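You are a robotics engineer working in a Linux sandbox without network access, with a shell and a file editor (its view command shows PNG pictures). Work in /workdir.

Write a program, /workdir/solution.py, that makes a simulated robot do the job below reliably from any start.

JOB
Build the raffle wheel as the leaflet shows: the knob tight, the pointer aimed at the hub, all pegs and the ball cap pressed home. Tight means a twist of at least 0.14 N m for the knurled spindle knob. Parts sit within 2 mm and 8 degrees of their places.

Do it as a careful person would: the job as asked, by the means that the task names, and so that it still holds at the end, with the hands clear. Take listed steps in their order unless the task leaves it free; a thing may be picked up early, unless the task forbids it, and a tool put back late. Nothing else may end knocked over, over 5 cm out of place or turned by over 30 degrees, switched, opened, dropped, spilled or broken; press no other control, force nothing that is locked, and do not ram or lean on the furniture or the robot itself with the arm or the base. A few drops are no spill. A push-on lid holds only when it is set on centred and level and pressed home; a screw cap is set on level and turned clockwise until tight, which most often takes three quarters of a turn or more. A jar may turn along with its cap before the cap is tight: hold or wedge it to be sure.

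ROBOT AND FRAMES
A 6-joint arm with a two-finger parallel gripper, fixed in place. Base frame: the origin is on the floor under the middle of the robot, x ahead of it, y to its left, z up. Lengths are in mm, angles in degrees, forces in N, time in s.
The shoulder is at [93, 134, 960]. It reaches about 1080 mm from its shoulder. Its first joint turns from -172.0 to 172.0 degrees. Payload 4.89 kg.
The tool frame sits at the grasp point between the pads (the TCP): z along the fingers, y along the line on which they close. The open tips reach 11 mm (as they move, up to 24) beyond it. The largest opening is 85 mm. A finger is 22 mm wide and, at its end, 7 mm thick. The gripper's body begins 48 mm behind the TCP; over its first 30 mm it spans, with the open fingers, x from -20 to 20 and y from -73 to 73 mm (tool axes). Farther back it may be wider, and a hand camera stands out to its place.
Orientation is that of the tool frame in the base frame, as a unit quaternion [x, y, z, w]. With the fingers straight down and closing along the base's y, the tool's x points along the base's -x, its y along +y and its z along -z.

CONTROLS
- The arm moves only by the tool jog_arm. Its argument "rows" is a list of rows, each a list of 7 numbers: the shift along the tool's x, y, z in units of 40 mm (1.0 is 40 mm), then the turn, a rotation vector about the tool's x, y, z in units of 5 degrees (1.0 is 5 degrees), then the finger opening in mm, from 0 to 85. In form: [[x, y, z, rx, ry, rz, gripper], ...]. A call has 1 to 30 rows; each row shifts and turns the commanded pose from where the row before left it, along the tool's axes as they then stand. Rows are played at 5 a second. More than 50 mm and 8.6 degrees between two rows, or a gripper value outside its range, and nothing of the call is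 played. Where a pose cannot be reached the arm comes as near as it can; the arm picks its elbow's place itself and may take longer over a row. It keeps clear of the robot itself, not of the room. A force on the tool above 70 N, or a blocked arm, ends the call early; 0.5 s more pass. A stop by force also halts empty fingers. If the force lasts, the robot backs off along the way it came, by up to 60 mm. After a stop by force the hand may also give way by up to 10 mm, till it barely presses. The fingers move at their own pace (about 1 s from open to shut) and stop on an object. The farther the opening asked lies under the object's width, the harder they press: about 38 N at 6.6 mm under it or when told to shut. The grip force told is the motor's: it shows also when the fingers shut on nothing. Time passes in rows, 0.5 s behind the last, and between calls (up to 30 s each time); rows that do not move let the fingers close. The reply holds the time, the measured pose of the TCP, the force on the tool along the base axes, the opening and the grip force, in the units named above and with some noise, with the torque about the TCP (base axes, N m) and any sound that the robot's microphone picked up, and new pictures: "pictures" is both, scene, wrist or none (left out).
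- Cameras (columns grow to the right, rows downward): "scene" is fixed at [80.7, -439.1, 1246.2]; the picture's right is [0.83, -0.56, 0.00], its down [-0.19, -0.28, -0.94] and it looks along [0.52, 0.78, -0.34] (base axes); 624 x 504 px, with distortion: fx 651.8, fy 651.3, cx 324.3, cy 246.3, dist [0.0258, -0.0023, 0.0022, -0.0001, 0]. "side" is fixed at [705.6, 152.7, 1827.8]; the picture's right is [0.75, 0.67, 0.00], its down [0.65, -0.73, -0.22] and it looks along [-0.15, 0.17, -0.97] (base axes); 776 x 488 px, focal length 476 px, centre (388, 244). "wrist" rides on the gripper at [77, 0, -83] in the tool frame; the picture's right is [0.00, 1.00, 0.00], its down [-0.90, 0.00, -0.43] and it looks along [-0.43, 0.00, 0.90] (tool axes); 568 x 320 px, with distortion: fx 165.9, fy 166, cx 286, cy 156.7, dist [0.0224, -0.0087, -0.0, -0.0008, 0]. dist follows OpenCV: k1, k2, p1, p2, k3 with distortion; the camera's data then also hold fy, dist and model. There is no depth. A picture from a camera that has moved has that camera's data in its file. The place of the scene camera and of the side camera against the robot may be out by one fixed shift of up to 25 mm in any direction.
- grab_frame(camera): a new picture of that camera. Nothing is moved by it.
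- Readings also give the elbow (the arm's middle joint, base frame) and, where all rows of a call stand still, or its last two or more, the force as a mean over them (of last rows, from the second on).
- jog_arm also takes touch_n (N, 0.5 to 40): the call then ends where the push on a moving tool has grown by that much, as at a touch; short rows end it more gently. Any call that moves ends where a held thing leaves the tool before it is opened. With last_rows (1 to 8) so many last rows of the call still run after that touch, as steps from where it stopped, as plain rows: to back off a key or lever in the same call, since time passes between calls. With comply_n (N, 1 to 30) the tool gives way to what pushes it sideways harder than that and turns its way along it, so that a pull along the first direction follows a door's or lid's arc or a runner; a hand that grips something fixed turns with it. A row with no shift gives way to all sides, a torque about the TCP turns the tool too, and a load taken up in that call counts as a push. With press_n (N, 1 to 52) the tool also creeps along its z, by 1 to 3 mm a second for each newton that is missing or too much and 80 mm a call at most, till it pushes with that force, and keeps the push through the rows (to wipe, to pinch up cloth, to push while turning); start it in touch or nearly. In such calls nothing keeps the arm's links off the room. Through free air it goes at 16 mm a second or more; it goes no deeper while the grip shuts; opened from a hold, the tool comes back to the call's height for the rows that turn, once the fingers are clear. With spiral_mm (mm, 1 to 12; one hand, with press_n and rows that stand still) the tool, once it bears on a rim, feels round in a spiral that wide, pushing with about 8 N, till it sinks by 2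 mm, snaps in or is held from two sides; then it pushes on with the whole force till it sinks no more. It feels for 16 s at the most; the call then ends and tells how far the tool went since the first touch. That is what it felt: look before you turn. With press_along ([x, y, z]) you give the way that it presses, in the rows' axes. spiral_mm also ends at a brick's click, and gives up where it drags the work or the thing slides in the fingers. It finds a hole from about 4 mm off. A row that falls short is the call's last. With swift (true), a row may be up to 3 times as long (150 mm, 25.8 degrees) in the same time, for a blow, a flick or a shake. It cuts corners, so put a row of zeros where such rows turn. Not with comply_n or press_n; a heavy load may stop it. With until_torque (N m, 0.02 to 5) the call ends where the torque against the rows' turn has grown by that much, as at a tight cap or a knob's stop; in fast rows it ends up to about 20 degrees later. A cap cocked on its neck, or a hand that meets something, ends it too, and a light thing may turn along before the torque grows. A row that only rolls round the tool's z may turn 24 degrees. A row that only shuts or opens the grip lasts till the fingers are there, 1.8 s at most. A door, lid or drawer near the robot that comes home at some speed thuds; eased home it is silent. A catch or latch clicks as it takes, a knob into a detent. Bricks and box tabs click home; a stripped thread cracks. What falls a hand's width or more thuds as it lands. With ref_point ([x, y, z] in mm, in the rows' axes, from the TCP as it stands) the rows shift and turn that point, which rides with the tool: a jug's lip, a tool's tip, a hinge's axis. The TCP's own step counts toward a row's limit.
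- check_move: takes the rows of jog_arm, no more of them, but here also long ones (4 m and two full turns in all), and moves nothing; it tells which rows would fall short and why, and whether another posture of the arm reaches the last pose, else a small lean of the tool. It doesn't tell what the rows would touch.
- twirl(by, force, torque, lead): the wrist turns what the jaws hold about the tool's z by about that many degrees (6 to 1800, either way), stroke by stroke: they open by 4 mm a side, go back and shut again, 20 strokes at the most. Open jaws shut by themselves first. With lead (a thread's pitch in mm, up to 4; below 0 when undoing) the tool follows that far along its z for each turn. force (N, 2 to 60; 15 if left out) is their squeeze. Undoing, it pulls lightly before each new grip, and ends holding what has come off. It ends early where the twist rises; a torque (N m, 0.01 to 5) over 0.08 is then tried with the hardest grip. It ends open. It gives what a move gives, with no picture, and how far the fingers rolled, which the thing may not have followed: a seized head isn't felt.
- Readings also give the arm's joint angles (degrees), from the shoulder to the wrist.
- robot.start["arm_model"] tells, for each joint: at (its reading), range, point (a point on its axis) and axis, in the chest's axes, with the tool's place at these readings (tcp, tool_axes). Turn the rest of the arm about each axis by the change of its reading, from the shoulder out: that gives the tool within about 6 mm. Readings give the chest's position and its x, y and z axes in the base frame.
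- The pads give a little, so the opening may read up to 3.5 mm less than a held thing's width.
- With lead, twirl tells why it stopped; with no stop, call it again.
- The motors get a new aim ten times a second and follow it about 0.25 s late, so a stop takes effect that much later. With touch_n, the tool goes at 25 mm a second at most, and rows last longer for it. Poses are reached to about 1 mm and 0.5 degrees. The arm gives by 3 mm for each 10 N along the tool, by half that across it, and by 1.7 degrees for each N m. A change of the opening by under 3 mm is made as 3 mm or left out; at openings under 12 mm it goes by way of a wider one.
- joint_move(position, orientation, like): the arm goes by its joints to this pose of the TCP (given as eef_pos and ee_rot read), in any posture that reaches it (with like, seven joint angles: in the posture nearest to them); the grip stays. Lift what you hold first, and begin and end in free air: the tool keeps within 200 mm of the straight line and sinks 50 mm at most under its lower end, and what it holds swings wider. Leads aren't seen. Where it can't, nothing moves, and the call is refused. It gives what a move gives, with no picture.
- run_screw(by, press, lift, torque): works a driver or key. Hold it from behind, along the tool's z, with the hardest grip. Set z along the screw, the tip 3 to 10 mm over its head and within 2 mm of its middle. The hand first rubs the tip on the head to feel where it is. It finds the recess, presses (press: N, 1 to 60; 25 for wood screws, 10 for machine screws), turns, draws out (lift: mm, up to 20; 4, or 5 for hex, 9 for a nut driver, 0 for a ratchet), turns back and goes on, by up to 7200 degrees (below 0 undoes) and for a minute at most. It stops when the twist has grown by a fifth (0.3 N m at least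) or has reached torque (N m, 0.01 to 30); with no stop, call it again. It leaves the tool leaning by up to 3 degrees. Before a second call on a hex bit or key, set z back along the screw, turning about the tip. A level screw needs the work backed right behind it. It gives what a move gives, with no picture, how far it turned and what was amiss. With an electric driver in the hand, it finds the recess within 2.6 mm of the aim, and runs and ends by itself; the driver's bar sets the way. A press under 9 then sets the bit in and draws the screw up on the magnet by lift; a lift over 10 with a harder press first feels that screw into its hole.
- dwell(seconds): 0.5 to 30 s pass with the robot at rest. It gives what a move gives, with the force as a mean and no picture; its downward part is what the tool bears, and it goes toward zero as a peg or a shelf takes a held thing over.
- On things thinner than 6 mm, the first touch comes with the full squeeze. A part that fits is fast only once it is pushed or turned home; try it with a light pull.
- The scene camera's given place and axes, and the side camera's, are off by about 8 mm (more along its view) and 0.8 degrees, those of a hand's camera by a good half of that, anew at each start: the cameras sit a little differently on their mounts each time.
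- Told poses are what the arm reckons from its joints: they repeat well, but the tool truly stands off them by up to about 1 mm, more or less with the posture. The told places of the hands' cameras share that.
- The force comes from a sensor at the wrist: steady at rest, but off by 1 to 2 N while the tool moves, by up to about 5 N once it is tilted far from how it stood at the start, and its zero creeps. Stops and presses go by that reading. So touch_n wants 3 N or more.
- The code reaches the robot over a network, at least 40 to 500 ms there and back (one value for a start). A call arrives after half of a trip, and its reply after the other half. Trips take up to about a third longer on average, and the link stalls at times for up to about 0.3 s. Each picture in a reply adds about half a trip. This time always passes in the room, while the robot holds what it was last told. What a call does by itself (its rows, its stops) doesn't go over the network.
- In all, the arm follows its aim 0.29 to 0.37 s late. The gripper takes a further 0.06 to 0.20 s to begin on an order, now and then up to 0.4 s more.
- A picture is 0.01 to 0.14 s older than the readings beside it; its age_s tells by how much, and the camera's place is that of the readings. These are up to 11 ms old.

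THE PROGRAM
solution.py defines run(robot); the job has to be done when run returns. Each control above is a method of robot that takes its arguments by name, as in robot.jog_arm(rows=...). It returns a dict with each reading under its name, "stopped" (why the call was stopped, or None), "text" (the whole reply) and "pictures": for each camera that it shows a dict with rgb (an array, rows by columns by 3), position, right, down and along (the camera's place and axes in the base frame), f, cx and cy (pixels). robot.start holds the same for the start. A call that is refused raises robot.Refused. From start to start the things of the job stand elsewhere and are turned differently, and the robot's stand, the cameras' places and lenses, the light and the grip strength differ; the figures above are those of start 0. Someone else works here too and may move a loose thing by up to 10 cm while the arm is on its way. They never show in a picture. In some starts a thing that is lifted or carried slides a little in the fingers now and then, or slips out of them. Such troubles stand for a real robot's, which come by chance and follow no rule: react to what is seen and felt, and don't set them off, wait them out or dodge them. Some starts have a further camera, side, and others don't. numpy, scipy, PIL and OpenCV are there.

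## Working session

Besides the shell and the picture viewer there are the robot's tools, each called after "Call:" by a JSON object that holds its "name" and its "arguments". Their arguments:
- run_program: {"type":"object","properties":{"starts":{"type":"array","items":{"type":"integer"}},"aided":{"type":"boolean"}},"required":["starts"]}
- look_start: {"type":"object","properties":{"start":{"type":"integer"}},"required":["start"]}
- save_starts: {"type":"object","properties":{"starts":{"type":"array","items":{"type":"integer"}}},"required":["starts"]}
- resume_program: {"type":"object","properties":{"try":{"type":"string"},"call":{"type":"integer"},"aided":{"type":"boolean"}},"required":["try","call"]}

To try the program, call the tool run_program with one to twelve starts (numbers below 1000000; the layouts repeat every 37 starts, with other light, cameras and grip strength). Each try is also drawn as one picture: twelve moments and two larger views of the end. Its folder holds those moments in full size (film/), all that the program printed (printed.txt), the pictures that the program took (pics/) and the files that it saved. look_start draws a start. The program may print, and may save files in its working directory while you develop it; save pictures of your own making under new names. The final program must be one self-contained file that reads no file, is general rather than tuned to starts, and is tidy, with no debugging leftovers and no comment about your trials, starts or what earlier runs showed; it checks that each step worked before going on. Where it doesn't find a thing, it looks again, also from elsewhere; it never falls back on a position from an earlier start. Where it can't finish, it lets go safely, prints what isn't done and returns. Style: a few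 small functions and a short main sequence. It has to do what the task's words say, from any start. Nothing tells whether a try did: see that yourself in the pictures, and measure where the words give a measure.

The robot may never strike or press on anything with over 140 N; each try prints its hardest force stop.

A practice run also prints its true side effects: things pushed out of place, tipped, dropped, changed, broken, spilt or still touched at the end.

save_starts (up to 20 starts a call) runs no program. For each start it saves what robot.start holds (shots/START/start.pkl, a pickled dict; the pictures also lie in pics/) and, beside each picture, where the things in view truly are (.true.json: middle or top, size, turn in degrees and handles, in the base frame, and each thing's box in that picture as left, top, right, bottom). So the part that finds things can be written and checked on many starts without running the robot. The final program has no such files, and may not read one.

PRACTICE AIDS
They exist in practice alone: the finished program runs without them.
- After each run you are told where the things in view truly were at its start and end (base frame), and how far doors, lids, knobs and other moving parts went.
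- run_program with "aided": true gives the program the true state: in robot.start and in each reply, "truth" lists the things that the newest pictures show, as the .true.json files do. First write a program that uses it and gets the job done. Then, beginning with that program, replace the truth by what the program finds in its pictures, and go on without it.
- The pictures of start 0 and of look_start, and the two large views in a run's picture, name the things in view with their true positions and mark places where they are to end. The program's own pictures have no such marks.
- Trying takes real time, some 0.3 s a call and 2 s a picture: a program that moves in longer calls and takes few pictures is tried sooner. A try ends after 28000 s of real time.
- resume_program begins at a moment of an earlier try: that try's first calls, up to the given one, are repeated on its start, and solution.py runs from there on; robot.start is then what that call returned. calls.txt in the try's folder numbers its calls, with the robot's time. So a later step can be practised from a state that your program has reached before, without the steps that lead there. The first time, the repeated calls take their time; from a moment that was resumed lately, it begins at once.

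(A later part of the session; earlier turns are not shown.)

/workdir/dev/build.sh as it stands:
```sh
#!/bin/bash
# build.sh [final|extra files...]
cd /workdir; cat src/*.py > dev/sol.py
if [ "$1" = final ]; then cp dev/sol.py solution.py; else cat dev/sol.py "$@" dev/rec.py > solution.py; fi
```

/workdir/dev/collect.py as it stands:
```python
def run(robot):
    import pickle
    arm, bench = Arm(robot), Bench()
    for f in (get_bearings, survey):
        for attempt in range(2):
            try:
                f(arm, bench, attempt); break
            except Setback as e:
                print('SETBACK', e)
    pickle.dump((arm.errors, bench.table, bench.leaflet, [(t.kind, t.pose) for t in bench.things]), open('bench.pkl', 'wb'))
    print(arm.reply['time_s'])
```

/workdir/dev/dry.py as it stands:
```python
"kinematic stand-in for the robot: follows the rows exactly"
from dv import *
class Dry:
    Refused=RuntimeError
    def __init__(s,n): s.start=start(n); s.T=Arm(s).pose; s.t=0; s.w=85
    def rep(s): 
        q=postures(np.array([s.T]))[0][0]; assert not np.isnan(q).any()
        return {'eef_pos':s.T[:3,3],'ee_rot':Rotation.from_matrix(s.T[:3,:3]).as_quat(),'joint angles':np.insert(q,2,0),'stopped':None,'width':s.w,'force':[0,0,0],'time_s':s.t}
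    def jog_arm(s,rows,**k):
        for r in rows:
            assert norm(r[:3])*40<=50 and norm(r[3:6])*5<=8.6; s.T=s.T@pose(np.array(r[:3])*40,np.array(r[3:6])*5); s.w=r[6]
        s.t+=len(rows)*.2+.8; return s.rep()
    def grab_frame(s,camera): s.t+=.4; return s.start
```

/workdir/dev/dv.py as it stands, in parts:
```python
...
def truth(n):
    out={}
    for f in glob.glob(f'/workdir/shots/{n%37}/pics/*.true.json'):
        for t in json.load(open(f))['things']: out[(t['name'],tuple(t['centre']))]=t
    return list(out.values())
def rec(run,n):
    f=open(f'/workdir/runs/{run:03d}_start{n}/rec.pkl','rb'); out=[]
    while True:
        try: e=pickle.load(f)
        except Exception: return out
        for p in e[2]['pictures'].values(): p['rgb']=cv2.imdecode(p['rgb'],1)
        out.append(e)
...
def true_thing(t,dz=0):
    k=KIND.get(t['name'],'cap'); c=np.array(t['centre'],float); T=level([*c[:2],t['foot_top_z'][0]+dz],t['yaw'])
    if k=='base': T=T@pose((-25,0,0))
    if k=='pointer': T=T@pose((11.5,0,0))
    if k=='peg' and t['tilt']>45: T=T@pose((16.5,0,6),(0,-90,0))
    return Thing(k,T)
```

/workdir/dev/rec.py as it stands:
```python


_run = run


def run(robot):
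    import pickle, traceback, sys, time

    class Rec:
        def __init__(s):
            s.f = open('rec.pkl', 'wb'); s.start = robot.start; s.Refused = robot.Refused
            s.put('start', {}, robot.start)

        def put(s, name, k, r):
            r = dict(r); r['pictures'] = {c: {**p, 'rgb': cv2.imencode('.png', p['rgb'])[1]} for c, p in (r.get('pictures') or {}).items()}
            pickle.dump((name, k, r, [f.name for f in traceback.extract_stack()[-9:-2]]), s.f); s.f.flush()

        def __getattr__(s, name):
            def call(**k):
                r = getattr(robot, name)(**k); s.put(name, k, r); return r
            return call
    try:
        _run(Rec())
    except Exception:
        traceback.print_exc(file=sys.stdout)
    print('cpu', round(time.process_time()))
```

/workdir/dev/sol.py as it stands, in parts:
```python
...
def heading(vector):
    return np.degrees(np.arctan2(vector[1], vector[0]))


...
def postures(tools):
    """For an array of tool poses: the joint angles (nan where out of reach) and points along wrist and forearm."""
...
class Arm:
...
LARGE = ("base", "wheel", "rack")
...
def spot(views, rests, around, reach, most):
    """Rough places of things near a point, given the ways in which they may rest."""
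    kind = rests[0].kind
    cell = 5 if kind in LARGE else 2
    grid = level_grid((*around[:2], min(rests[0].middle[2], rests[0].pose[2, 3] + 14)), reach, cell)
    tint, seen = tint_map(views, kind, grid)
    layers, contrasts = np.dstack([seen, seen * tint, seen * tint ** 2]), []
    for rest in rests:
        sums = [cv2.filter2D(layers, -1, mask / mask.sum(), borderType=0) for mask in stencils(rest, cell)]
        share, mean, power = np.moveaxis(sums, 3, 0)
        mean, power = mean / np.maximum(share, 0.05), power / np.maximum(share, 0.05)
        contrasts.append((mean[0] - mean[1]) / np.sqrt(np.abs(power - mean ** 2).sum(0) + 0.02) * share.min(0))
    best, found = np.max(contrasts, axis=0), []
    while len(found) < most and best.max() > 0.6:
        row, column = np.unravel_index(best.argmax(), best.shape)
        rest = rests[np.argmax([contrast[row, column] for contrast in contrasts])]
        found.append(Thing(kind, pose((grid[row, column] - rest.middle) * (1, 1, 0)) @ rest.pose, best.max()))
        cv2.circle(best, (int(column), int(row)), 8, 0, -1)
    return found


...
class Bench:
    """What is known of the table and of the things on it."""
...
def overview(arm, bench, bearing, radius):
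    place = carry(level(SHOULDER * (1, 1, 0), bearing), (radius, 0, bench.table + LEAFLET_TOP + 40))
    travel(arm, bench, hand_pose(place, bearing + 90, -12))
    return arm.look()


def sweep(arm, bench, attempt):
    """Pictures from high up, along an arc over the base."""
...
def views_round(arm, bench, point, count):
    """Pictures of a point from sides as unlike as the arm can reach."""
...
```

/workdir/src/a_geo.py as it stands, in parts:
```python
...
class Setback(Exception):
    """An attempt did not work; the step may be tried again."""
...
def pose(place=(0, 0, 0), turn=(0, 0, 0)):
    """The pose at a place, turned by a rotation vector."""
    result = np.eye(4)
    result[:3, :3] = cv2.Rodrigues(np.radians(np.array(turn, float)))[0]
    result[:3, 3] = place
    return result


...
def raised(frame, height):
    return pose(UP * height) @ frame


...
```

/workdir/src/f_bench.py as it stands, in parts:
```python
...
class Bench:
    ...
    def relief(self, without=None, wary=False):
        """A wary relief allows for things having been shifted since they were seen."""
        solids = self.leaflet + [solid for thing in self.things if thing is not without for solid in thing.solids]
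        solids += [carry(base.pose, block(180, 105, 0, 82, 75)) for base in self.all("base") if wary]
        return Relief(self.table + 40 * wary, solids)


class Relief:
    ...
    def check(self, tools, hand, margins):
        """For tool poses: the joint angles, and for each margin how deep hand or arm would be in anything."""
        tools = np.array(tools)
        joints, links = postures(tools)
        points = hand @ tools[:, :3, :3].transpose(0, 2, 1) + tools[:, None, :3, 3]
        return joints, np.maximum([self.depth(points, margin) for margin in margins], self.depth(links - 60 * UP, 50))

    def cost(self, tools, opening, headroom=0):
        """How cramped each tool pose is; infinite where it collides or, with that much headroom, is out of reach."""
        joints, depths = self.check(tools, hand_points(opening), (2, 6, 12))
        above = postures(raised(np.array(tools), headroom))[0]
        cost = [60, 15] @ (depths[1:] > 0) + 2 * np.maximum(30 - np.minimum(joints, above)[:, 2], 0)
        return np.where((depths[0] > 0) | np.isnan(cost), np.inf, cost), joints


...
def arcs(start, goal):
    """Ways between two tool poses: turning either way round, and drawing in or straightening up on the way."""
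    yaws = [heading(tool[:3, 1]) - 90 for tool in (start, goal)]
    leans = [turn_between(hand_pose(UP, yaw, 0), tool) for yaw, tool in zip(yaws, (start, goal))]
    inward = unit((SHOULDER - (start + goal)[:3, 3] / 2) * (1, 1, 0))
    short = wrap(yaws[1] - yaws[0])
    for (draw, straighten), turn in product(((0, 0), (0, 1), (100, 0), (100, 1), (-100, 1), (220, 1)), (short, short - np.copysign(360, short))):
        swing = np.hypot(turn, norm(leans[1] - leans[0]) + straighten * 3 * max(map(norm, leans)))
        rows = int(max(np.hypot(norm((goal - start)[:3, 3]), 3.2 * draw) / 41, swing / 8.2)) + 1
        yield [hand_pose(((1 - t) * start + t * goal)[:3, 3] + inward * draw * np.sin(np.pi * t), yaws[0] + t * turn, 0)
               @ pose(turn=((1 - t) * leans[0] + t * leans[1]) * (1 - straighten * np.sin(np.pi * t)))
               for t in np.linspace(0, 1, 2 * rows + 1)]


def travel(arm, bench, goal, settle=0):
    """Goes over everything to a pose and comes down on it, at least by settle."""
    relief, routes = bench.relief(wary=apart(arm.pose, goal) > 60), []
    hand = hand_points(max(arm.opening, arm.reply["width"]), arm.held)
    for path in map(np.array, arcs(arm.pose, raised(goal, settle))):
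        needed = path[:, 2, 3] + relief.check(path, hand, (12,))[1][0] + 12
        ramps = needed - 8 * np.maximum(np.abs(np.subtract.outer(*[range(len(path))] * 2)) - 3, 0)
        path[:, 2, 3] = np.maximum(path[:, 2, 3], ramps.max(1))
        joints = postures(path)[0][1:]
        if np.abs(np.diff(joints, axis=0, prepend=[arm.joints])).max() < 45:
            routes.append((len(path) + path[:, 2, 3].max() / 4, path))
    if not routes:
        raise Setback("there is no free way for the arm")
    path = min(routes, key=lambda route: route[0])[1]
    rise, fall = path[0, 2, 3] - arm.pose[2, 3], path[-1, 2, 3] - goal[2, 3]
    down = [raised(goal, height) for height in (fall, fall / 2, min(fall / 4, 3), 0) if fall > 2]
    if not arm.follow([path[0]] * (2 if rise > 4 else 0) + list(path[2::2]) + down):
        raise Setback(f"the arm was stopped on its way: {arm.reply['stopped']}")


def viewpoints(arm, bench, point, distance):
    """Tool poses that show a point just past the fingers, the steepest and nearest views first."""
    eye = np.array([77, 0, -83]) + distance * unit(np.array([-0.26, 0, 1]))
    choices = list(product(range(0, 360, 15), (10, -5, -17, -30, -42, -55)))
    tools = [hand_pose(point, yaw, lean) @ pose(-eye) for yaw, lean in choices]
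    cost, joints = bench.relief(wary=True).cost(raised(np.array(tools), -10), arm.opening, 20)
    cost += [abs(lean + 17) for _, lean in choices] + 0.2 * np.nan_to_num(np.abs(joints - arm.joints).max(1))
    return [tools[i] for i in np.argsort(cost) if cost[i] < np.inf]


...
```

```bash
cd /workdir && python - <<'E'
s=open('src/e_spot.py').read()
s=s.replace("best.max() > 0.6:","best.max() > (1 if kind in LARGE else 0.6):")
open('src/e_spot.py','w').write(s)
s=open('dev/rec.py').read()
s=s.replace("    try:\n        _run(Rec())","    global dbg\n    log = open('dbg.txt', 'w'); R = Rec()\n    np.set_printoptions(suppress=True, precision=2, linewidth=200, legacy='1.25')\n    def dbg(*a): print(f'[{R.n} {R.t:.0f}]', *[round(x, 2) if isinstance(x, float) else x for x in a], file=log, flush=True)\n    try:\n        _run(R)")
s=s.replace("s.f = open(","s.n = -1; s.t = 0; s.f = open(").replace("            r = dict(r);","            s.n += 1; s.t = r.get('time_s', s.t); r = dict(r);")
open('dev/rec.py','w').write(s)
s=open('src/g_survey.py').read().replace('    print(','    dbg('); open('src/g_survey.py','w').write(s)
open('dev/build.sh','w').write('''#!/bin/bash
# build.sh [final|extra files...]; lines with dbg are dropped from the final build
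cd /workdir; cat src/*.py > dev/sol.py
if [ "$1" = final ]; then grep -v dbg dev/sol.py > solution.py; else cat dev/sol.py "$@" dev/rec.py > solution.py; fi
printf '\\n\\ndef dbg(*a): pass\\n' >> dev/sol.py
''')
E
dev/build.sh dev/collect.py; cat > /tmp/t3.py <<'E'
import sys,time; sys.path.insert(0,'dev')
from dry import *
for n in range(37):
    r=Dry(n); arm,bench=Arm(r),Bench(); T={true_thing(t).kind:true_thing(t) for t in truth(n)}
    try:
        overview(arm,bench,heading(T['base'].middle)+30,520); bench.things=[T['base'],T['wheel']]
        sweep(arm,bench,2); bench.leaflet=[]; t=r.t; V=views_round(arm,bench,T['wheel'].middle,8); print(n,round(t),round(r.t),len(V),end='; ')
    except Setback as e: print(n,e)
E
python /tmp/t3.py
```

```text
0 22 53 8; 1 22 50 8; 2 there is no free way for the arm
3 20 47 8; 4 there is no free way for the arm
5 20 49 8; 6 22 47 8; 7 23 49 8; 8 23 49 8; 9 22 48 8; 10 22 47 8; 11 22 47 8; 12 22 48 8; 13 22 48 8; 14 23 51 8; 15 22 49 8; 16 there is no free way for the arm
17 22 47 8; 18 there is no free way for the arm
19 22 51 8; 20 there is no free way for the arm
21 21 48 8; 22 22 48 8; 23 there is no free way for the arm
24 22 48 8; 25 there is no free way for the arm
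26 22 54 8; 27 23 51 8; 28 21 52 8; 29 22 48 8; 30 23 48 8; 31 22 49 8; 32 20 49 8; 33 20 47 8; 34 there is no free way for the arm
35 22 48 8; 36 there is no free way for the arm
```

```bash
cd /workdir && cat > /tmp/t3.py <<'E'
import sys,time; sys.path.insert(0,'dev')
from dry import *
tr=sol.travel
def travel(arm,bench,goal,settle=0):
    try: tr(arm,bench,goal,settle)
    except Setback: print(arm.joints,arm.pose[:3,3],postures(goal[None])[0],goal[:3,3]); raise
sol.travel=travel
for n in (2,4,16,18,20,23,25,34,36):
    r=Dry(n); arm,bench=Arm(r),Bench(); T={true_thing(t).kind:true_thing(t) for t in truth(n)}
    try:
        overview(arm,bench,heading(T['base'].middle)+30,520); bench.things=[T['base'],T['wheel']]
        sweep(arm,bench,2); bench.leaflet=[]; t=r.t; V=views_round(arm,bench,T['wheel'].middle,8); print(n,round(t),round(r.t),len(V),end='; ')
    except Setback as e: pass
E
python /tmp/t3.py
```

```text
[-18.86   2.01 101.48 105.5  101.83 -99.7 ] [ 564.51  -83.22 1060.  ] [[ 119.08   33.98  154.94  210.31  141.97 -116.45]] [-48.03 310.97 822.79]
[ -20.3    -2.35  105.86  105.65  101.81 -100.35] [ 532.47  -84.71 1060.  ] [[ 112.81   46.65  158.29  245.75  130.73 -142.92]] [-49.42 322.08 822.79]
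[ -48.47   -1.02  104.56  105.64  101.82 -100.15] [ 442.87 -304.94 1060.  ] [[  68.51   47.63  155.95  251.75  120.67 -155.47]] [189.08 356.58 822.79]
[-11.     3.9   99.47 105.32 101.84 -99.44] [ 584.85  -16.09 1060.  ] [[ 112.26   43.62  154.85  239.62  130.38 -143.46]] [-57.42 347.08 822.79]
[ -17.73   -2.35  105.86  105.65  101.81 -100.35] [ 535.79  -63.45 1060.  ] [[ 113.15   47.8   159.32  247.7   130.95 -142.58]] [-47.42 314.08 822.79]
[-16.17   1.28 102.24 105.55 101.83 -99.81] [ 562.74  -57.89 1060.  ] [[ 113.38   37.46  155.32  220.53  139.6  -124.65]] [-26.03 325.97 822.79]
[ -15.59   -2.35  105.86  105.65  101.81 -100.35] [ 537.82  -45.66 1060.  ] [[ 119.57   44.06  158.37  238.31  134.93 -135.68]] [-69.42 303.08 822.79]
[ -8.15   6.79  96.25 104.92 101.85 -99.07] [ 606.36    6.84 1060.  ] [[ 102.27   48.66  157.55  252.78  123.44 -152.46]] [-17.42 353.08 822.79]
[ -19.75   -2.35  105.86  105.65  101.81 -100.35] [ 533.25  -80.19 1060.  ] [[ 111.73   47.31  158.55  247.35  130.03 -143.98]] [-45.42 323.08 822.79]
```

```bash
cd /workdir && python - <<'E'
s=open('src/f_bench.py').read()
s=s.replace('''    for (draw, straighten), turn in product(((0, 0), (0, 1), (100, 0), (100, 1), (-100, 1), (220, 1)), (short, short - np.copysign(360, short))):''','''    for draw, straighten, turn in product((0, 100, -100, 220, -220), (0, 1), (short, short - np.copysign(360, short))):''')
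s=s.replace('''        cost = [60, 15] @ (depths[1:] > 0) + 2 * np.maximum(30 - np.minimum(joints, above)[:, 2], 0)
        return np.where((depths[0] > 0) | np.isnan(cost), np.inf, cost), joints''','''        stretched, folded = 30 - np.minimum(joints, above)[:, 2], np.maximum(joints, above)[:, 2] - 140
        cost = [60, 15] @ (depths[1:] > 0) + 2 * np.maximum(stretched, folded).clip(0)
        return np.where((depths[0] < 0) & (folded < 14), cost, np.inf), joints''')
a=s.index('    for path in map(np.array, arcs('); b=s.index('    rise, fall =')
s=s[:a]+'''    for path in map(np.array, sorted(arcs(arm.pose, raised(goal, settle)), key=len)):
        if routes and len(path) > min(routes, key=lambda route: route[0])[0]:
            break
        needed = path[:, 2, 3] + relief.check(path, hand, (12,))[1][0] + 12
        ramps = needed - 8 * np.maximum(np.abs(np.subtract.outer(*[range(len(path))] * 2)) - 3, 0)
        path[:, 2, 3] = np.maximum(path[:, 2, 3], ramps.max(1))
        joints = postures(path)[0][1:]
        if np.abs(np.diff(joints, axis=0, prepend=[arm.joints])).max() < 45:
            routes.append((len(path) + max(needed.max() - bench.table - 160, 0) / 4, path))
    if not routes:
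        raise Setback("there is no free way for the arm")
    path = min(routes, key=lambda route: route[0])[1]
'''+s[b:]
s=s.replace('''{arm.reply['stopped']}")
''','''{arm.reply['stopped']}")
    if norm((arm.pose - goal)[:3, 3]) > 6:
        raise Setback("the arm fell short")
''')
s=s.replace('-10), arm.opening, 20)','-10), arm.opening, 50)')
open('src/f_bench.py','w').write(s)
E
dev/build.sh dev/collect.py; sed -i 's/for n in (2,4,16,18,20,23,25,34,36)/for n in range(37)/' /tmp/t3.py; time python /tmp/t3.py
```

```text
0 22 48 8; 1 22 49 8; 2 23 48 8; 3 20 47 8; 4 22 48 8; 5 20 46 8; 6 22 49 8; 7 23 49 8; 8 23 49 8; 9 22 49 8; 10 22 47 8; 11 22 49 8; 12 22 49 8; 13 22 48 8; 14 23 49 8; 15 22 49 8; 16 22 47 8; 17 22 49 8; 18 22 48 8; 19 22 49 8; 20 22 51 8; 21 21 48 8; 22 22 49 8; 23 23 48 8; 24 22 47 8; 25 23 51 8; 26 22 51 8; 27 23 51 8; 28 21 47 8; 29 22 49 8; 30 23 48 8; 31 22 49 8; 32 20 48 8; 33 20 47 8; 34 22 48 8; 35 22 48 8; 36 23 49 8; 
real	1m8.300s
user	1m5.771s
sys	0m2.391s
```

Call:
{"name": "run_program", "arguments": {"starts": [37,39,40,42,45,52,53,58,61,64,68,69], "aided": true}}

```text
start 37: the program ran to its end; ended at 89 s after 66 calls; force stops 0; side effects: none; picture: runs/012_start37/film.png
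truly, at the start (base frame, mm): raffle wheel base middle [429.0, 404.0, 790.0], turned -6.0 degrees; brass thrust collar middle [838.0, 332.0, 755.0], turned 17.0 degrees; number wheel middle [89.0, 437.0, 766.0], turned 177.0 degrees; blue fibre washer middle [960.0, 376.0, 752.0], turned 106.0 degrees; green pillar middle [642.0, 309.0, 765.0], turned -67.0 degrees; brass pointer middle [719.0, 363.0, 755.0], turned -122.0 degrees; knurled spindle knob middle [799.0, 270.0, 760.0], turned 173.0 degrees; wheel peg middle [670.0, 419.0, 756.0], turned 161.0 degrees; wheel peg middle [741.0, 301.0, 756.0], turned 95.0 degrees; wheel peg middle [763.0, 459.0, 772.0], turned 0.0 degrees; wheel peg middle [924.0, 449.0, 756.0], turned -37.0 degrees; wheel peg middle [671.0, 505.0, 772.0], turned 0.0 degrees; wheel peg middle [717.0, 505.0, 772.0], turned 0.0 degrees; wheel peg middle [763.0, 505.0, 772.0], turned 0.0 degrees; wheel peg middle [852.0, 444.0, 756.0], turned -84.0 degrees; wheel peg middle [636.0, 540.0, 756.0], turned -136.0 degrees
truly, at the end (base frame, mm): raffle wheel base middle [429.0, 404.0, 790.0], turned -6.0 degrees; brass thrust collar middle [838.0, 332.0, 755.0], turned 17.0 degrees; number wheel middle [89.0, 437.0, 766.0], turned 177.0 degrees; blue fibre washer middle [960.0, 376.0, 752.0], turned 106.0 degrees; green pillar middle [642.0, 309.0, 765.0], turned -67.0 degrees; brass pointer middle [719.0, 363.0, 755.0], turned -122.0 degrees; knurled spindle knob middle [799.0, 270.0, 760.0], turned 173.0 degrees; wheel peg middle [670.0, 419.0, 756.0], turned 161.0 degrees; wheel peg middle [741.0, 301.0, 756.0], turned 95.0 degrees; wheel peg middle [763.0, 459.0, 772.0], turned 0.0 degrees; wheel peg middle [924.0, 449.0, 756.0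], turned -37.0 degrees; wheel peg middle [671.0, 505.0, 772.0], turned 0.0 degrees; wheel peg middle [717.0, 505.0, 772.0], turned 0.0 degrees; wheel peg middle [763.0, 505.0, 772.0], turned 0.0 degrees; wheel peg middle [852.0, 444.0, 756.0], turned -84.0 degrees; wheel peg middle [636.0, 540.0, 756.0], turned -136.0 degrees
SETBACK the rack was not found
SETBACK the rack was not found
88.6
cpu 12

start 39: the program ran to its end; ended at 29 s after 20 calls; force stops 0; side effects: none; picture: runs/012_start39/film.png
truly, at the start (base frame, mm): raffle wheel base middle [429.0, 423.0, 790.0], turned -4.0 degrees; brass thrust collar middle [750.0, 239.0, 755.0], turned 33.0 degrees; number wheel middle [37.0, 395.0, 766.0], turned 55.0 degrees; blue fibre washer middle [655.0, 298.0, 752.0], turned -65.0 degrees; green pillar middle [736.0, 312.0, 765.0], turned -105.0 degrees; brass pointer middle [794.0, 310.0, 755.0], turned 26.0 degrees; knurled spindle knob middle [644.0, 381.0, 760.0], turned 30.0 degrees; wheel peg middle [630.0, 440.0, 756.0], turned 46.0 degrees; wheel peg middle [717.0, 459.0, 772.0], turned 0.0 degrees; wheel peg middle [763.0, 459.0, 772.0], turned 0.0 degrees; wheel peg middle [856.0, 370.0, 756.0], turned -81.0 degrees; wheel peg middle [634.0, 533.0, 756.0], turned 86.0 degrees; wheel peg middle [717.0, 505.0, 772.0], turned 0.0 degrees; wheel peg middle [763.0, 505.0, 772.0], turned 0.0 degrees; wheel peg middle [855.0, 455.0, 756.0], turned 96.0 degrees; wheel peg middle [671.0, 551.0, 772.0], turned 0.0 degrees
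truly, at the end (base frame, mm): raffle wheel base middle [429.0, 423.0, 790.0], turned -4.0 degrees; brass thrust collar middle [750.0, 239.0, 755.0], turned 33.0 degrees; number wheel middle [37.0, 395.0, 766.0], turned 55.0 degrees; blue fibre washer middle [655.0, 298.0, 752.0], turned -65.0 degrees; green pillar middle [736.0, 312.0, 765.0], turned -105.0 degrees; brass pointer middle [794.0, 310.0, 755.0], turned 26.0 degrees; knurled spindle knob middle [644.0, 381.0, 760.0], turned 30.0 degrees; wheel peg middle [630.0, 440.0, 756.0], turned 46.0 degrees; wheel peg middle [717.0, 459.0, 772.0], turned 0.0 degrees; wheel peg middle [763.0, 459.0, 772.0], turned 0.0 degrees; wheel peg middle [856.0, 370.0, 756.0], turned -81.0 degrees; wheel peg middle [634.0, 533.0, 756.0], turned 86.0 degrees; wheel peg middle [717.0, 505.0, 772.0], turned 0.0 degrees; wheel peg middle [763.0, 505.0, 772.0], turned 0.0 degrees; wheel peg middle [855.0, 455.0, 756.0], turned 96.0 degrees; wheel peg middle [671.0, 551.0, 772.0], turned 0.0 degrees
SETBACK the arm fell short
SETBACK the arm fell short
Traceback (most recent call last):
  File "solution.py", line 804, in run
    _run(R)
    ~~~~^^^
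  File "solution.py", line 771, in run
    f(arm, bench, attempt); break
    ~^^^^^^^^^^^^^^^^^^^^^
  File "solution.py", line 756, in survey
    views = sweep(arm, bench, attempt)
  File "solution.py", line 666, in sweep
    way = (bench.one("base").middle - SHOULDER)[:2]
           ~~~~~~~~~^^^^^^^^
  File "solution.py", line 539, in one
    return self.all(kind)[0]
           ~~~~~~~~~~~~~~^^^
IndexError: list index out of range
cpu 4

start 40: the program ran to its end; ended at 139 s after 89 calls; force stops 0; side effects: none; picture: runs/012_start40/film.png
truly, at the start (base frame, mm): raffle wheel base middle [600.0, -490.0, 790.0], turned 180.0 degrees; brass thrust collar middle [455.0, -300.0, 755.0], turned 136.0 degrees; number wheel middle [900.0, -418.0, 766.0], turned 171.0 degrees; blue fibre washer middle [597.0, -289.0, 752.0], turned -162.0 degrees; green pillar middle [713.0, -329.0, 765.0], turned 0.0 degrees; brass pointer middle [344.0, -324.0, 755.0], turned -35.0 degrees; knurled spindle knob middle [266.0, -350.0, 760.0], turned -137.0 degrees; wheel peg middle [398.0, -473.0, 756.0], turned -18.0 degrees; wheel peg middle [333.0, -509.0, 772.0], turned -180.0 degrees; wheel peg middle [287.0, -509.0, 772.0], turned -180.0 degrees; wheel peg middle [251.0, -414.0, 756.0], turned -31.0 degrees; wheel peg middle [379.0, -555.0, 772.0], turned -180.0 degrees; wheel peg middle [333.0, -555.0, 772.0], turned -180.0 degrees; wheel peg middle [287.0, -555.0, 772.0], turned -180.0 degrees; wheel peg middle [241.0, -555.0, 772.0], turned -180.0 degrees; wheel peg middle [420.0, -580.0, 756.0], turned -95.0 degrees
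truly, at the end (base frame, mm): raffle wheel base middle [600.0, -490.0, 790.0], turned 180.0 degrees; brass thrust collar middle [455.0, -300.0, 755.0], turned 136.0 degrees; number wheel middle [900.0, -418.0, 766.0], turned 171.0 degrees; blue fibre washer middle [597.0, -289.0, 752.0], turned -162.0 degrees; green pillar middle [713.0, -329.0, 765.0], turned 0.0 degrees; brass pointer middle [344.0, -324.0, 755.0], turned -35.0 degrees; knurled spindle knob middle [266.0, -350.0, 760.0], turned -137.0 degrees; wheel peg middle [398.0, -473.0, 756.0], turned -18.0 degrees; wheel peg middle [333.0, -509.0, 772.0], turned -180.0 degrees; wheel peg middle [287.0, -509.0, 772.0], turned -180.0 degrees; wheel peg middle [251.0, -414.0, 756.0], turned -31.0 degrees; wheel peg middle [379.0, -555.0, 772.0], turned -180.0 degrees; wheel peg middle [333.0, -555.0, 772.0], turned -180.0 degrees; wheel peg middle [287.0, -555.0, 772.0], turned -180.0 degrees; wheel peg middle [241.0, -555.0, 772.0], turned -180.0 degrees; wheel peg middle [420.0, -580.0, 756.0], turned -95.0 degrees
SETBACK the rack was not found
138.7
cpu 14

start 42: the program ran to its end; ended at 116 s after 92 calls; force stops 0; side effects: none; picture: runs/012_start42/film.png
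truly, at the start (base frame, mm): raffle wheel base middle [600.0, -474.0, 790.0], turned 179.0 degrees; brass thrust collar middle [293.0, -343.0, 755.0], turned -145.0 degrees; number wheel middle [939.0, -431.0, 766.0], turned -161.0 degrees; blue fibre washer middle [210.0, -317.0, 752.0], turned -121.0 degrees; green pillar middle [553.0, -299.0, 765.0], turned 39.0 degrees; brass pointer middle [365.0, -406.0, 755.0], turned -164.0 degrees; knurled spindle knob middle [204.0, -409.0, 760.0], turned 179.0 degrees; wheel peg middle [379.0, -509.0, 772.0], turned -180.0 degrees; wheel peg middle [333.0, -509.0, 772.0], turned -180.0 degrees; wheel peg middle [287.0, -423.0, 756.0], turned 142.0 degrees; wheel peg middle [146.0, -390.0, 756.0], turned -174.0 degrees; wheel peg middle [379.0, -555.0, 772.0], turned -180.0 degrees; wheel peg middle [333.0, -555.0, 772.0], turned -180.0 degrees; wheel peg middle [287.0, -555.0, 772.0], turned -180.0 degrees; wheel peg middle [241.0, -555.0, 772.0], turned -180.0 degrees; wheel peg middle [379.0, -601.0, 772.0], turned -180.0 degrees
truly, at the end (base frame, mm): raffle wheel base middle [600.0, -474.0, 790.0], turned 179.0 degrees; brass thrust collar middle [293.0, -343.0, 755.0], turned -145.0 degrees; number wheel middle [939.0, -431.0, 766.0], turned -161.0 degrees; blue fibre washer middle [210.0, -317.0, 752.0], turned -121.0 degrees; green pillar middle [553.0, -299.0, 765.0], turned 39.0 degrees; brass pointer middle [365.0, -406.0, 755.0], turned -164.0 degrees; knurled spindle knob middle [204.0, -409.0, 760.0], turned 179.0 degrees; wheel peg middle [379.0, -509.0, 772.0], turned -180.0 degrees; wheel peg middle [333.0, -509.0, 772.0], turned -180.0 degrees; wheel peg middle [287.0, -423.0, 756.0], turned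 142.0 degrees; wheel peg middle [146.0, -390.0, 756.0], turned -174.0 degrees; wheel peg middle [379.0, -555.0, 772.0], turned -180.0 degrees; wheel peg middle [333.0, -555.0, 772.0], turned -180.0 degrees; wheel peg middle [287.0, -555.0, 772.0], turned -180.0 degrees; wheel peg middle [241.0, -555.0, 772.0], turned -180.0 degrees; wheel peg middle [379.0, -601.0, 772.0], turned -180.0 degrees
SETBACK the rack was not found
115.8
cpu 14

start 45: the program ran to its end; ended at 32 s after 20 calls; force stops 0; side effects: none; picture: runs/012_start45/film.png
truly, at the start (base frame, mm): raffle wheel base middle [388.0, 371.0, 790.0], turned 98.0 degrees; brass thrust collar middle [802.0, 397.0, 755.0], turned 153.0 degrees; number wheel middle [82.0, 386.0, 766.0], turned -95.0 degrees; blue fibre washer middle [611.0, 399.0, 752.0], turned -96.0 degrees; green pillar middle [821.0, 474.0, 765.0], turned 155.0 degrees; brass pointer middle [714.0, 347.0, 755.0], turned -19.0 degrees; knurled spindle knob middle [708.0, 258.0, 760.0], turned -132.0 degrees; wheel peg middle [571.0, 469.0, 756.0], turned -105.0 degrees; wheel peg middle [651.0, 367.0, 756.0], turned 85.0 degrees; wheel peg middle [713.0, 459.0, 772.0], turned 0.0 degrees; wheel peg middle [759.0, 459.0, 772.0], turned 0.0 degrees; wheel peg middle [621.0, 505.0, 772.0], turned 0.0 degrees; wheel peg middle [667.0, 505.0, 772.0], turned 0.0 degrees; wheel peg middle [713.0, 505.0, 772.0], turned 0.0 degrees; wheel peg middle [759.0, 505.0, 772.0], turned 0.0 degrees; wheel peg middle [591.0, 552.0, 756.0], turned 157.0 degrees
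truly, at the end (base frame, mm): raffle wheel base middle [388.0, 371.0, 790.0], turned 98.0 degrees; brass thrust collar middle [802.0, 397.0, 755.0], turned 153.0 degrees; number wheel middle [82.0, 386.0, 766.0], turned -95.0 degrees; blue fibre washer middle [611.0, 399.0, 752.0], turned -96.0 degrees; green pillar middle [821.0, 474.0, 765.0], turned 155.0 degrees; brass pointer middle [714.0, 347.0, 755.0], turned -19.0 degrees; knurled spindle knob middle [708.0, 258.0, 760.0], turned -132.0 degrees; wheel peg middle [571.0, 469.0, 756.0], turned -105.0 degrees; wheel peg middle [651.0, 367.0, 756.0], turned 85.0 degrees; wheel peg middle [713.0, 459.0, 772.0], turned 0.0 degrees; wheel peg middle [759.0, 459.0, 772.0], turned 0.0 degrees; wheel peg middle [621.0, 505.0, 772.0], turned 0.0 degrees; wheel peg middle [667.0, 505.0, 772.0], turned 0.0 degrees; wheel peg middle [713.0, 505.0, 772.0], turned 0.0 degrees; wheel peg middle [759.0, 505.0, 772.0], turned 0.0 degrees; wheel peg middle [591.0, 552.0, 756.0], turned 157.0 degrees
SETBACK the arm fell short
SETBACK the arm fell short
Traceback (most recent call last):
  File "solution.py", line 804, in run
    _run(R)
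    ~~~~^^^
  File "solution.py", line 771, in run
    f(arm, bench, attempt); break
    ~^^^^^^^^^^^^^^^^^^^^^
  File "solution.py", line 756, in survey
    views = sweep(arm, bench, attempt)
  File "solution.py", line 666, in sweep
    way = (bench.one("base").middle - SHOULDER)[:2]
           ~~~~~~~~~^^^^^^^^
  File "solution.py", line 539, in one
    return self.all(kind)[0]
           ~~~~~~~~~~~~~~^^^
IndexError: list index out of range
cpu 4

start 52: the program ran to its end; ended at 69 s after 70 calls; force stops 0; side effects: none; picture: runs/012_start52/film.png
truly, at the start (base frame, mm): raffle wheel base middle [458.0, 439.0, 790.0], turned -43.0 degrees; brass thrust collar middle [708.0, 1.0, 755.0], turned 145.0 degrees; number wheel middle [204.0, 652.0, 766.0], turned -132.0 degrees; blue fibre washer middle [406.0, 218.0, 752.0], turned 9.0 degrees; green pillar middle [696.0, 69.0, 765.0], turned -62.0 degrees; brass pointer middle [647.0, 159.0, 755.0], turned -45.0 degrees; knurled spindle knob middle [604.0, 118.0, 760.0], turned -82.0 degrees; wheel peg middle [595.0, 212.0, 756.0], turned 155.0 degrees; wheel peg middle [690.0, 242.0, 772.0], turned -45.0 degrees; wheel peg middle [681.0, 189.0, 756.0], turned 153.0 degrees; wheel peg middle [629.0, 71.0, 756.0], turned 50.0 degrees; wheel peg middle [566.0, 276.0, 756.0], turned 100.0 degrees; wheel peg middle [723.0, 274.0, 772.0], turned -45.0 degrees; wheel peg middle [755.0, 242.0, 772.0], turned -45.0 degrees; wheel peg middle [836.0, 169.0, 756.0], turned 94.0 degrees; wheel peg middle [690.0, 362.0, 756.0], turned -77.0 degrees
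truly, at the end (base frame, mm): raffle wheel base middle [458.0, 439.0, 790.0], turned -43.0 degrees; brass thrust collar middle [708.0, 1.0, 755.0], turned 145.0 degrees; number wheel middle [204.0, 652.0, 766.0], turned -132.0 degrees; blue fibre washer middle [406.0, 218.0, 752.0], turned 9.0 degrees; green pillar middle [696.0, 69.0, 765.0], turned -62.0 degrees; brass pointer middle [647.0, 159.0, 755.0], turned -45.0 degrees; knurled spindle knob middle [604.0, 118.0, 760.0], turned -82.0 degrees; wheel peg middle [595.0, 212.0, 756.0], turned 155.0 degrees; wheel peg middle [690.0, 242.0, 772.0], turned -45.0 degrees; wheel peg middle [681.0, 189.0, 756.0], turned 153.0 degrees; wheel peg middle [629.0, 71.0, 756.0], turned 50.0 degrees; wheel peg middle [566.0, 276.0, 756.0], turned 100.0 degrees; wheel peg middle [723.0, 274.0, 772.0], turned -45.0 degrees; wheel peg middle [755.0, 242.0, 772.0], turned -45.0 degrees; wheel peg middle [836.0, 169.0, 756.0], turned 94.0 degrees; wheel peg middle [690.0, 362.0, 756.0], turned -77.0 degrees
SETBACK the base was not found
SETBACK the base was not found
SETBACK the base was not found
SETBACK the base was not found
68.6
cpu 8

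start 53: the program ran to its end; ended at 90 s after 67 calls; force stops 0; side effects: none; picture: runs/012_start53/film.png
truly, at the start (base frame, mm): raffle wheel base middle [559.0, 205.0, 790.0], turned -45.0 degrees; brass thrust collar middle [539.0, -26.0, 755.0], turned -112.0 degrees; number wheel middle [292.0, 416.0, 766.0], turned -35.0 degrees; blue fibre washer middle [680.0, -173.0, 752.0], turned 25.0 degrees; green pillar middle [869.0, -103.0, 765.0], turned 129.0 degrees; brass pointer middle [720.0, -73.0, 755.0], turned -42.0 degrees; knurled spindle knob middle [633.0, -94.0, 760.0], turned -153.0 degrees; wheel peg middle [610.0, -9.0, 756.0], turned -3.0 degrees; wheel peg middle [704.0, 5.0, 756.0], turned -21.0 degrees; wheel peg middle [793.0, -3.0, 772.0], turned -45.0 degrees; wheel peg middle [749.0, -114.0, 756.0], turned -135.0 degrees; wheel peg middle [761.0, 95.0, 772.0], turned -45.0 degrees; wheel peg middle [793.0, 62.0, 772.0], turned -45.0 degrees; wheel peg middle [826.0, 30.0, 772.0], turned -45.0 degrees; wheel peg middle [816.0, -166.0, 756.0], turned 87.0 degrees; wheel peg middle [793.0, 127.0, 772.0], turned -45.0 degrees
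truly, at the end (base frame, mm): raffle wheel base middle [559.0, 205.0, 790.0], turned -45.0 degrees; brass thrust collar middle [539.0, -26.0, 755.0], turned -112.0 degrees; number wheel middle [292.0, 416.0, 766.0], turned -35.0 degrees; blue fibre washer middle [680.0, -173.0, 752.0], turned 25.0 degrees; green pillar middle [869.0, -103.0, 765.0], turned 129.0 degrees; brass pointer middle [720.0, -73.0, 755.0], turned -42.0 degrees; knurled spindle knob middle [633.0, -94.0, 760.0], turned -153.0 degrees; wheel peg middle [610.0, -9.0, 756.0], turned -3.0 degrees; wheel peg middle [704.0, 5.0, 756.0], turned -21.0 degrees; wheel peg middle [793.0, -3.0, 772.0], turned -45.0 degrees; wheel peg middle [749.0, -114.0, 756.0], turned -135.0 degrees; wheel peg middle [761.0, 95.0, 772.0], turned -45.0 degrees; wheel peg middle [793.0, 62.0, 772.0], turned -45.0 degrees; wheel peg middle [826.0, 30.0, 772.0], turned -45.0 degrees; wheel peg middle [816.0, -166.0, 756.0], turned 87.0 degrees; wheel peg middle [793.0, 127.0, 772.0], turned -45.0 degrees
SETBACK the rack was not found
SETBACK the rack was not found
90.1
cpu 11

start 58: the program ran to its end; ended at 81 s after 68 calls; force stops 0; side effects: none; picture: runs/012_start58/film.png
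truly, at the start (base frame, mm): raffle wheel base middle [832.0, 26.0, 790.0], turned -132.0 degrees; brass thrust collar middle [550.0, -16.0, 755.0], turned 137.0 degrees; number wheel middle [1058.0, 264.0, 766.0], turned -19.0 degrees; blue fibre washer middle [688.0, 123.0, 752.0], turned 75.0 degrees; green pillar middle [620.0, -143.0, 765.0], turned -48.0 degrees; brass pointer middle [554.0, -110.0, 755.0], turned -163.0 degrees; knurled spindle knob middle [442.0, -256.0, 760.0], turned 91.0 degrees; wheel peg middle [699.0, -163.0, 772.0], turned -135.0 degrees; wheel peg middle [666.0, -195.0, 772.0], turned -135.0 degrees; wheel peg middle [634.0, -228.0, 772.0], turned -135.0 degrees; wheel peg middle [601.0, -260.0, 772.0], turned -135.0 degrees; wheel peg middle [669.0, -103.0, 756.0], turned -167.0 degrees; wheel peg middle [699.0, -228.0, 772.0], turned -135.0 degrees; wheel peg middle [666.0, -260.0, 772.0], turned -135.0 degrees; wheel peg middle [548.0, -313.0, 756.0], turned -2.0 degrees; wheel peg middle [764.0, -228.0, 772.0], turned -135.0 degrees
truly, at the end (base frame, mm): raffle wheel base middle [832.0, 26.0, 790.0], turned -132.0 degrees; brass thrust collar middle [550.0, -16.0, 755.0], turned 137.0 degrees; number wheel middle [1058.0, 264.0, 766.0], turned -19.0 degrees; blue fibre washer middle [688.0, 123.0, 752.0], turned 75.0 degrees; green pillar middle [620.0, -143.0, 765.0], turned -48.0 degrees; brass pointer middle [554.0, -110.0, 755.0], turned -163.0 degrees; knurled spindle knob middle [442.0, -256.0, 760.0], turned 91.0 degrees; wheel peg middle [699.0, -163.0, 772.0], turned -135.0 degrees; wheel peg middle [666.0, -195.0, 772.0], turned -135.0 degrees; wheel peg middle [634.0, -228.0, 772.0], turned -135.0 degrees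; wheel peg middle [601.0, -260.0, 772.0], turned -135.0 degrees; wheel peg middle [669.0, -103.0, 756.0], turned -167.0 degrees; wheel peg middle [699.0, -228.0, 772.0], turned -135.0 degrees; wheel peg middle [666.0, -260.0, 772.0], turned -135.0 degrees; wheel peg middle [548.0, -313.0, 756.0], turned -2.0 degrees; wheel peg middle [764.0, -228.0, 772.0], turned -135.0 degrees
SETBACK the rack was not found
SETBACK the rack was not found
80.4
cpu 12

start 61: the program ran to its end; ended at 122 s after 90 calls; force stops 0; side effects: none; picture: runs/012_start61/film.png
truly, at the start (base frame, mm): raffle wheel base middle [402.0, 448.0, 790.0], turned -179.0 degrees; brass thrust collar middle [671.0, 493.0, 755.0], turned 122.0 degrees; number wheel middle [75.0, 500.0, 766.0], turned 29.0 degrees; blue fibre washer middle [808.0, 420.0, 752.0], turned -3.0 degrees; green pillar middle [430.0, 645.0, 765.0], turned -24.0 degrees; brass pointer middle [608.0, 429.0, 755.0], turned -29.0 degrees; knurled spindle knob middle [706.0, 417.0, 760.0], turned 34.0 degrees; wheel peg middle [621.0, 559.0, 772.0], turned 0.0 degrees; wheel peg middle [667.0, 559.0, 772.0], turned 0.0 degrees; wheel peg middle [713.0, 559.0, 772.0], turned 0.0 degrees; wheel peg middle [827.0, 505.0, 756.0], turned 56.0 degrees; wheel peg middle [557.0, 611.0, 756.0], turned -88.0 degrees; wheel peg middle [667.0, 605.0, 772.0], turned 0.0 degrees; wheel peg middle [713.0, 605.0, 772.0], turned 0.0 degrees; wheel peg middle [759.0, 605.0, 772.0], turned 0.0 degrees; wheel peg middle [621.0, 651.0, 772.0], turned 0.0 degrees
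truly, at the end (base frame, mm): raffle wheel base middle [402.0, 448.0, 790.0], turned -179.0 degrees; brass thrust collar middle [671.0, 493.0, 755.0], turned 122.0 degrees; number wheel middle [75.0, 500.0, 766.0], turned 29.0 degrees; blue fibre washer middle [808.0, 420.0, 752.0], turned -3.0 degrees; green pillar middle [430.0, 645.0, 765.0], turned -24.0 degrees; brass pointer middle [608.0, 429.0, 755.0], turned -29.0 degrees; knurled spindle knob middle [706.0, 417.0, 760.0], turned 34.0 degrees; wheel peg middle [621.0, 559.0, 772.0], turned 0.0 degrees; wheel peg middle [667.0, 559.0, 772.0], turned 0.0 degrees; wheel peg middle [713.0, 559.0, 772.0], turned 0.0 degrees; wheel peg middle [827.0, 505.0, 756.0], turned 56.0 degrees; wheel peg middle [557.0, 611.0, 756.0], turned -88.0 degrees; wheel peg middle [667.0, 605.0, 772.0], turned 0.0 degrees; wheel peg middle [713.0, 605.0, 772.0], turned 0.0 degrees; wheel peg middle [759.0, 605.0, 772.0], turned 0.0 degrees; wheel peg middle [621.0, 651.0, 772.0], turned 0.0 degrees
SETBACK the arm fell short
SETBACK the rack was not found
SETBACK the rack was not found
121.5
cpu 16

start 64: the program ran to its end; ended at 100 s after 67 calls; force stops 0; side effects: none; picture: runs/012_start64/film.png
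truly, at the start (base frame, mm): raffle wheel base middle [384.0, 458.0, 790.0], turned -48.0 degrees; brass thrust collar middle [528.0, 142.0, 755.0], turned -100.0 degrees; number wheel middle [108.0, 757.0, 766.0], turned -31.0 degrees; blue fibre washer middle [738.0, 170.0, 752.0], turned -64.0 degrees; green pillar middle [596.0, 102.0, 765.0], turned 16.0 degrees; brass pointer middle [603.0, 200.0, 755.0], turned -46.0 degrees; knurled spindle knob middle [487.0, 240.0, 760.0], turned 115.0 degrees; wheel peg middle [541.0, 268.0, 756.0], turned -140.0 degrees; wheel peg middle [619.0, 313.0, 772.0], turned -45.0 degrees; wheel peg middle [652.0, 280.0, 772.0], turned -45.0 degrees; wheel peg middle [673.0, 149.0, 756.0], turned -151.0 degrees; wheel peg middle [619.0, 378.0, 772.0], turned -45.0 degrees; wheel peg middle [652.0, 345.0, 772.0], turned -45.0 degrees; wheel peg middle [684.0, 313.0, 772.0], turned -45.0 degrees; wheel peg middle [789.0, 142.0, 756.0], turned 68.0 degrees; wheel peg middle [652.0, 410.0, 772.0], turned -45.0 degrees
truly, at the end (base frame, mm): raffle wheel base middle [384.0, 458.0, 790.0], turned -48.0 degrees; brass thrust collar middle [528.0, 142.0, 755.0], turned -100.0 degrees; number wheel middle [108.0, 757.0, 766.0], turned -31.0 degrees; blue fibre washer middle [738.0, 170.0, 752.0], turned -64.0 degrees; green pillar middle [596.0, 102.0, 765.0], turned 16.0 degrees; brass pointer middle [603.0, 200.0, 755.0], turned -46.0 degrees; knurled spindle knob middle [487.0, 240.0, 760.0], turned 115.0 degrees; wheel peg middle [541.0, 268.0, 756.0], turned -140.0 degrees; wheel peg middle [619.0, 313.0, 772.0], turned -45.0 degrees; wheel peg middle [652.0, 280.0, 772.0], turned -45.0 degrees; wheel peg middle [673.0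, 149.0, 756.0], turned -151.0 degrees; wheel peg middle [619.0, 378.0, 772.0], turned -45.0 degrees; wheel peg middle [652.0, 345.0, 772.0], turned -45.0 degrees; wheel peg middle [684.0, 313.0, 772.0], turned -45.0 degrees; wheel peg middle [789.0, 142.0, 756.0], turned 68.0 degrees; wheel peg middle [652.0, 410.0, 772.0], turned -45.0 degrees
SETBACK the rack was not found
SETBACK the rack was not found
99.6
cpu 12

start 68: the program ran to its end; ended at 30 s after 21 calls; force stops 0; side effects: none; picture: runs/012_start68/film.png
truly, at the start (base frame, mm): raffle wheel base middle [339.0, 337.0, 790.0], turned 178.0 degrees; brass thrust collar middle [576.0, 254.0, 755.0], turned 45.0 degrees; number wheel middle [-73.0, 373.0, 766.0], turned 103.0 degrees; blue fibre washer middle [754.0, 283.0, 752.0], turned -6.0 degrees; green pillar middle [545.0, 331.0, 765.0], turned 72.0 degrees; brass pointer middle [675.0, 391.0, 755.0], turned 166.0 degrees; knurled spindle knob middle [656.0, 283.0, 760.0], turned 5.0 degrees; wheel peg middle [466.0, 521.0, 756.0], turned -99.0 degrees; wheel peg middle [617.0, 459.0, 772.0], turned 0.0 degrees; wheel peg middle [663.0, 459.0, 772.0], turned 0.0 degrees; wheel peg middle [709.0, 459.0, 772.0], turned 0.0 degrees; wheel peg middle [571.0, 505.0, 772.0], turned 0.0 degrees; wheel peg middle [617.0, 505.0, 772.0], turned 0.0 degrees; wheel peg middle [663.0, 505.0, 772.0], turned 0.0 degrees; wheel peg middle [764.0, 411.0, 756.0], turned 20.0 degrees; wheel peg middle [571.0, 551.0, 772.0], turned 0.0 degrees
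truly, at the end (base frame, mm): raffle wheel base middle [339.0, 337.0, 790.0], turned 178.0 degrees; brass thrust collar middle [576.0, 254.0, 755.0], turned 45.0 degrees; number wheel middle [-73.0, 373.0, 766.0], turned 103.0 degrees; blue fibre washer middle [754.0, 283.0, 752.0], turned -6.0 degrees; green pillar middle [545.0, 331.0, 765.0], turned 72.0 degrees; brass pointer middle [675.0, 391.0, 755.0], turned 166.0 degrees; knurled spindle knob middle [656.0, 283.0, 760.0], turned 5.0 degrees; wheel peg middle [466.0, 521.0, 756.0], turned -99.0 degrees; wheel peg middle [617.0, 459.0, 772.0], turned 0.0 degrees; wheel peg middle [663.0, 459.0, 772.0], turned 0.0 degrees; wheel peg middle [709.0, 459.0, 772.0], turned 0.0 degrees; wheel peg middle [571.0, 505.0, 772.0], turned 0.0 degrees; wheel peg middle [617.0, 505.0, 772.0], turned 0.0 degrees; wheel peg middle [663.0, 505.0, 772.0], turned 0.0 degrees; wheel peg middle [764.0, 411.0, 756.0], turned 20.0 degrees; wheel peg middle [571.0, 551.0, 772.0], turned 0.0 degrees
SETBACK the arm fell short
SETBACK the arm fell short
Traceback (most recent call last):
  File "solution.py", line 804, in run
    _run(R)
    ~~~~^^^
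  File "solution.py", line 771, in run
    f(arm, bench, attempt); break
    ~^^^^^^^^^^^^^^^^^^^^^
  File "solution.py", line 756, in survey
    views = sweep(arm, bench, attempt)
  File "solution.py", line 666, in sweep
    way = (bench.one("base").middle - SHOULDER)[:2]
           ~~~~~~~~~^^^^^^^^
  File "solution.py", line 539, in one
    return self.all(kind)[0]
           ~~~~~~~~~~~~~~^^^
IndexError: list index out of range
cpu 4

start 69: the program ran to its end; ended at 107 s after 69 calls; force stops 0; side effects: none; picture: runs/012_start69/film.png
truly, at the start (base frame, mm): raffle wheel base middle [700.0, -134.0, 790.0], turned -135.0 degrees; brass thrust collar middle [531.0, -19.0, 755.0], turned -54.0 degrees; number wheel middle [927.0, 151.0, 766.0], turned -148.0 degrees; blue fibre washer middle [462.0, -80.0, 752.0], turned -138.0 degrees; green pillar middle [446.0, -526.0, 765.0], turned -138.0 degrees; brass pointer middle [486.0, -225.0, 755.0], turned 84.0 degrees; knurled spindle knob middle [356.0, -285.0, 760.0], turned 110.0 degrees; wheel peg middle [565.0, -274.0, 756.0], turned 51.0 degrees; wheel peg middle [525.0, -337.0, 772.0], turned -135.0 degrees; wheel peg middle [385.0, -324.0, 756.0], turned 70.0 degrees; wheel peg middle [380.0, -392.0, 756.0], turned 157.0 degrees; wheel peg middle [593.0, -292.0, 756.0], turned 105.0 degrees; wheel peg middle [557.0, -369.0, 772.0], turned -135.0 degrees; wheel peg middle [525.0, -402.0, 772.0], turned -135.0 degrees; wheel peg middle [492.0, -434.0, 772.0], turned -135.0 degrees; wheel peg middle [622.0, -369.0, 772.0], turned -135.0 degrees
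truly, at the end (base frame, mm): raffle wheel base middle [700.0, -134.0, 790.0], turned -135.0 degrees; brass thrust collar middle [531.0, -19.0, 755.0], turned -54.0 degrees; number wheel middle [927.0, 151.0, 766.0], turned -148.0 degrees; blue fibre washer middle [462.0, -80.0, 752.0], turned -138.0 degrees; green pillar middle [446.0, -526.0, 765.0], turned -138.0 degrees; brass pointer middle [486.0, -225.0, 755.0], turned 84.0 degrees; knurled spindle knob middle [356.0, -285.0, 760.0], turned 110.0 degrees; wheel peg middle [565.0, -274.0, 756.0], turned 51.0 degrees; wheel peg middle [525.0, -337.0, 772.0], turned -135.0 degrees; wheel peg middle [385.0, -324.0, 756.0], turned 70.0 degrees; wheel peg middle [380.0, -392.0, 756.0], turned 157.0 degrees; wheel peg middle [593.0, -292.0, 756.0], turned 105.0 degrees; wheel peg middle [557.0, -369.0, 772.0], turned -135.0 degrees; wheel peg middle [525.0, -402.0, 772.0], turned -135.0 degrees; wheel peg middle [492.0, -434.0, 772.0], turned -135.0 degrees; wheel peg middle [622.0, -369.0, 772.0], turned -135.0 degrees
SETBACK the rack was not found
SETBACK the rack was not found
106.2
cpu 13
```

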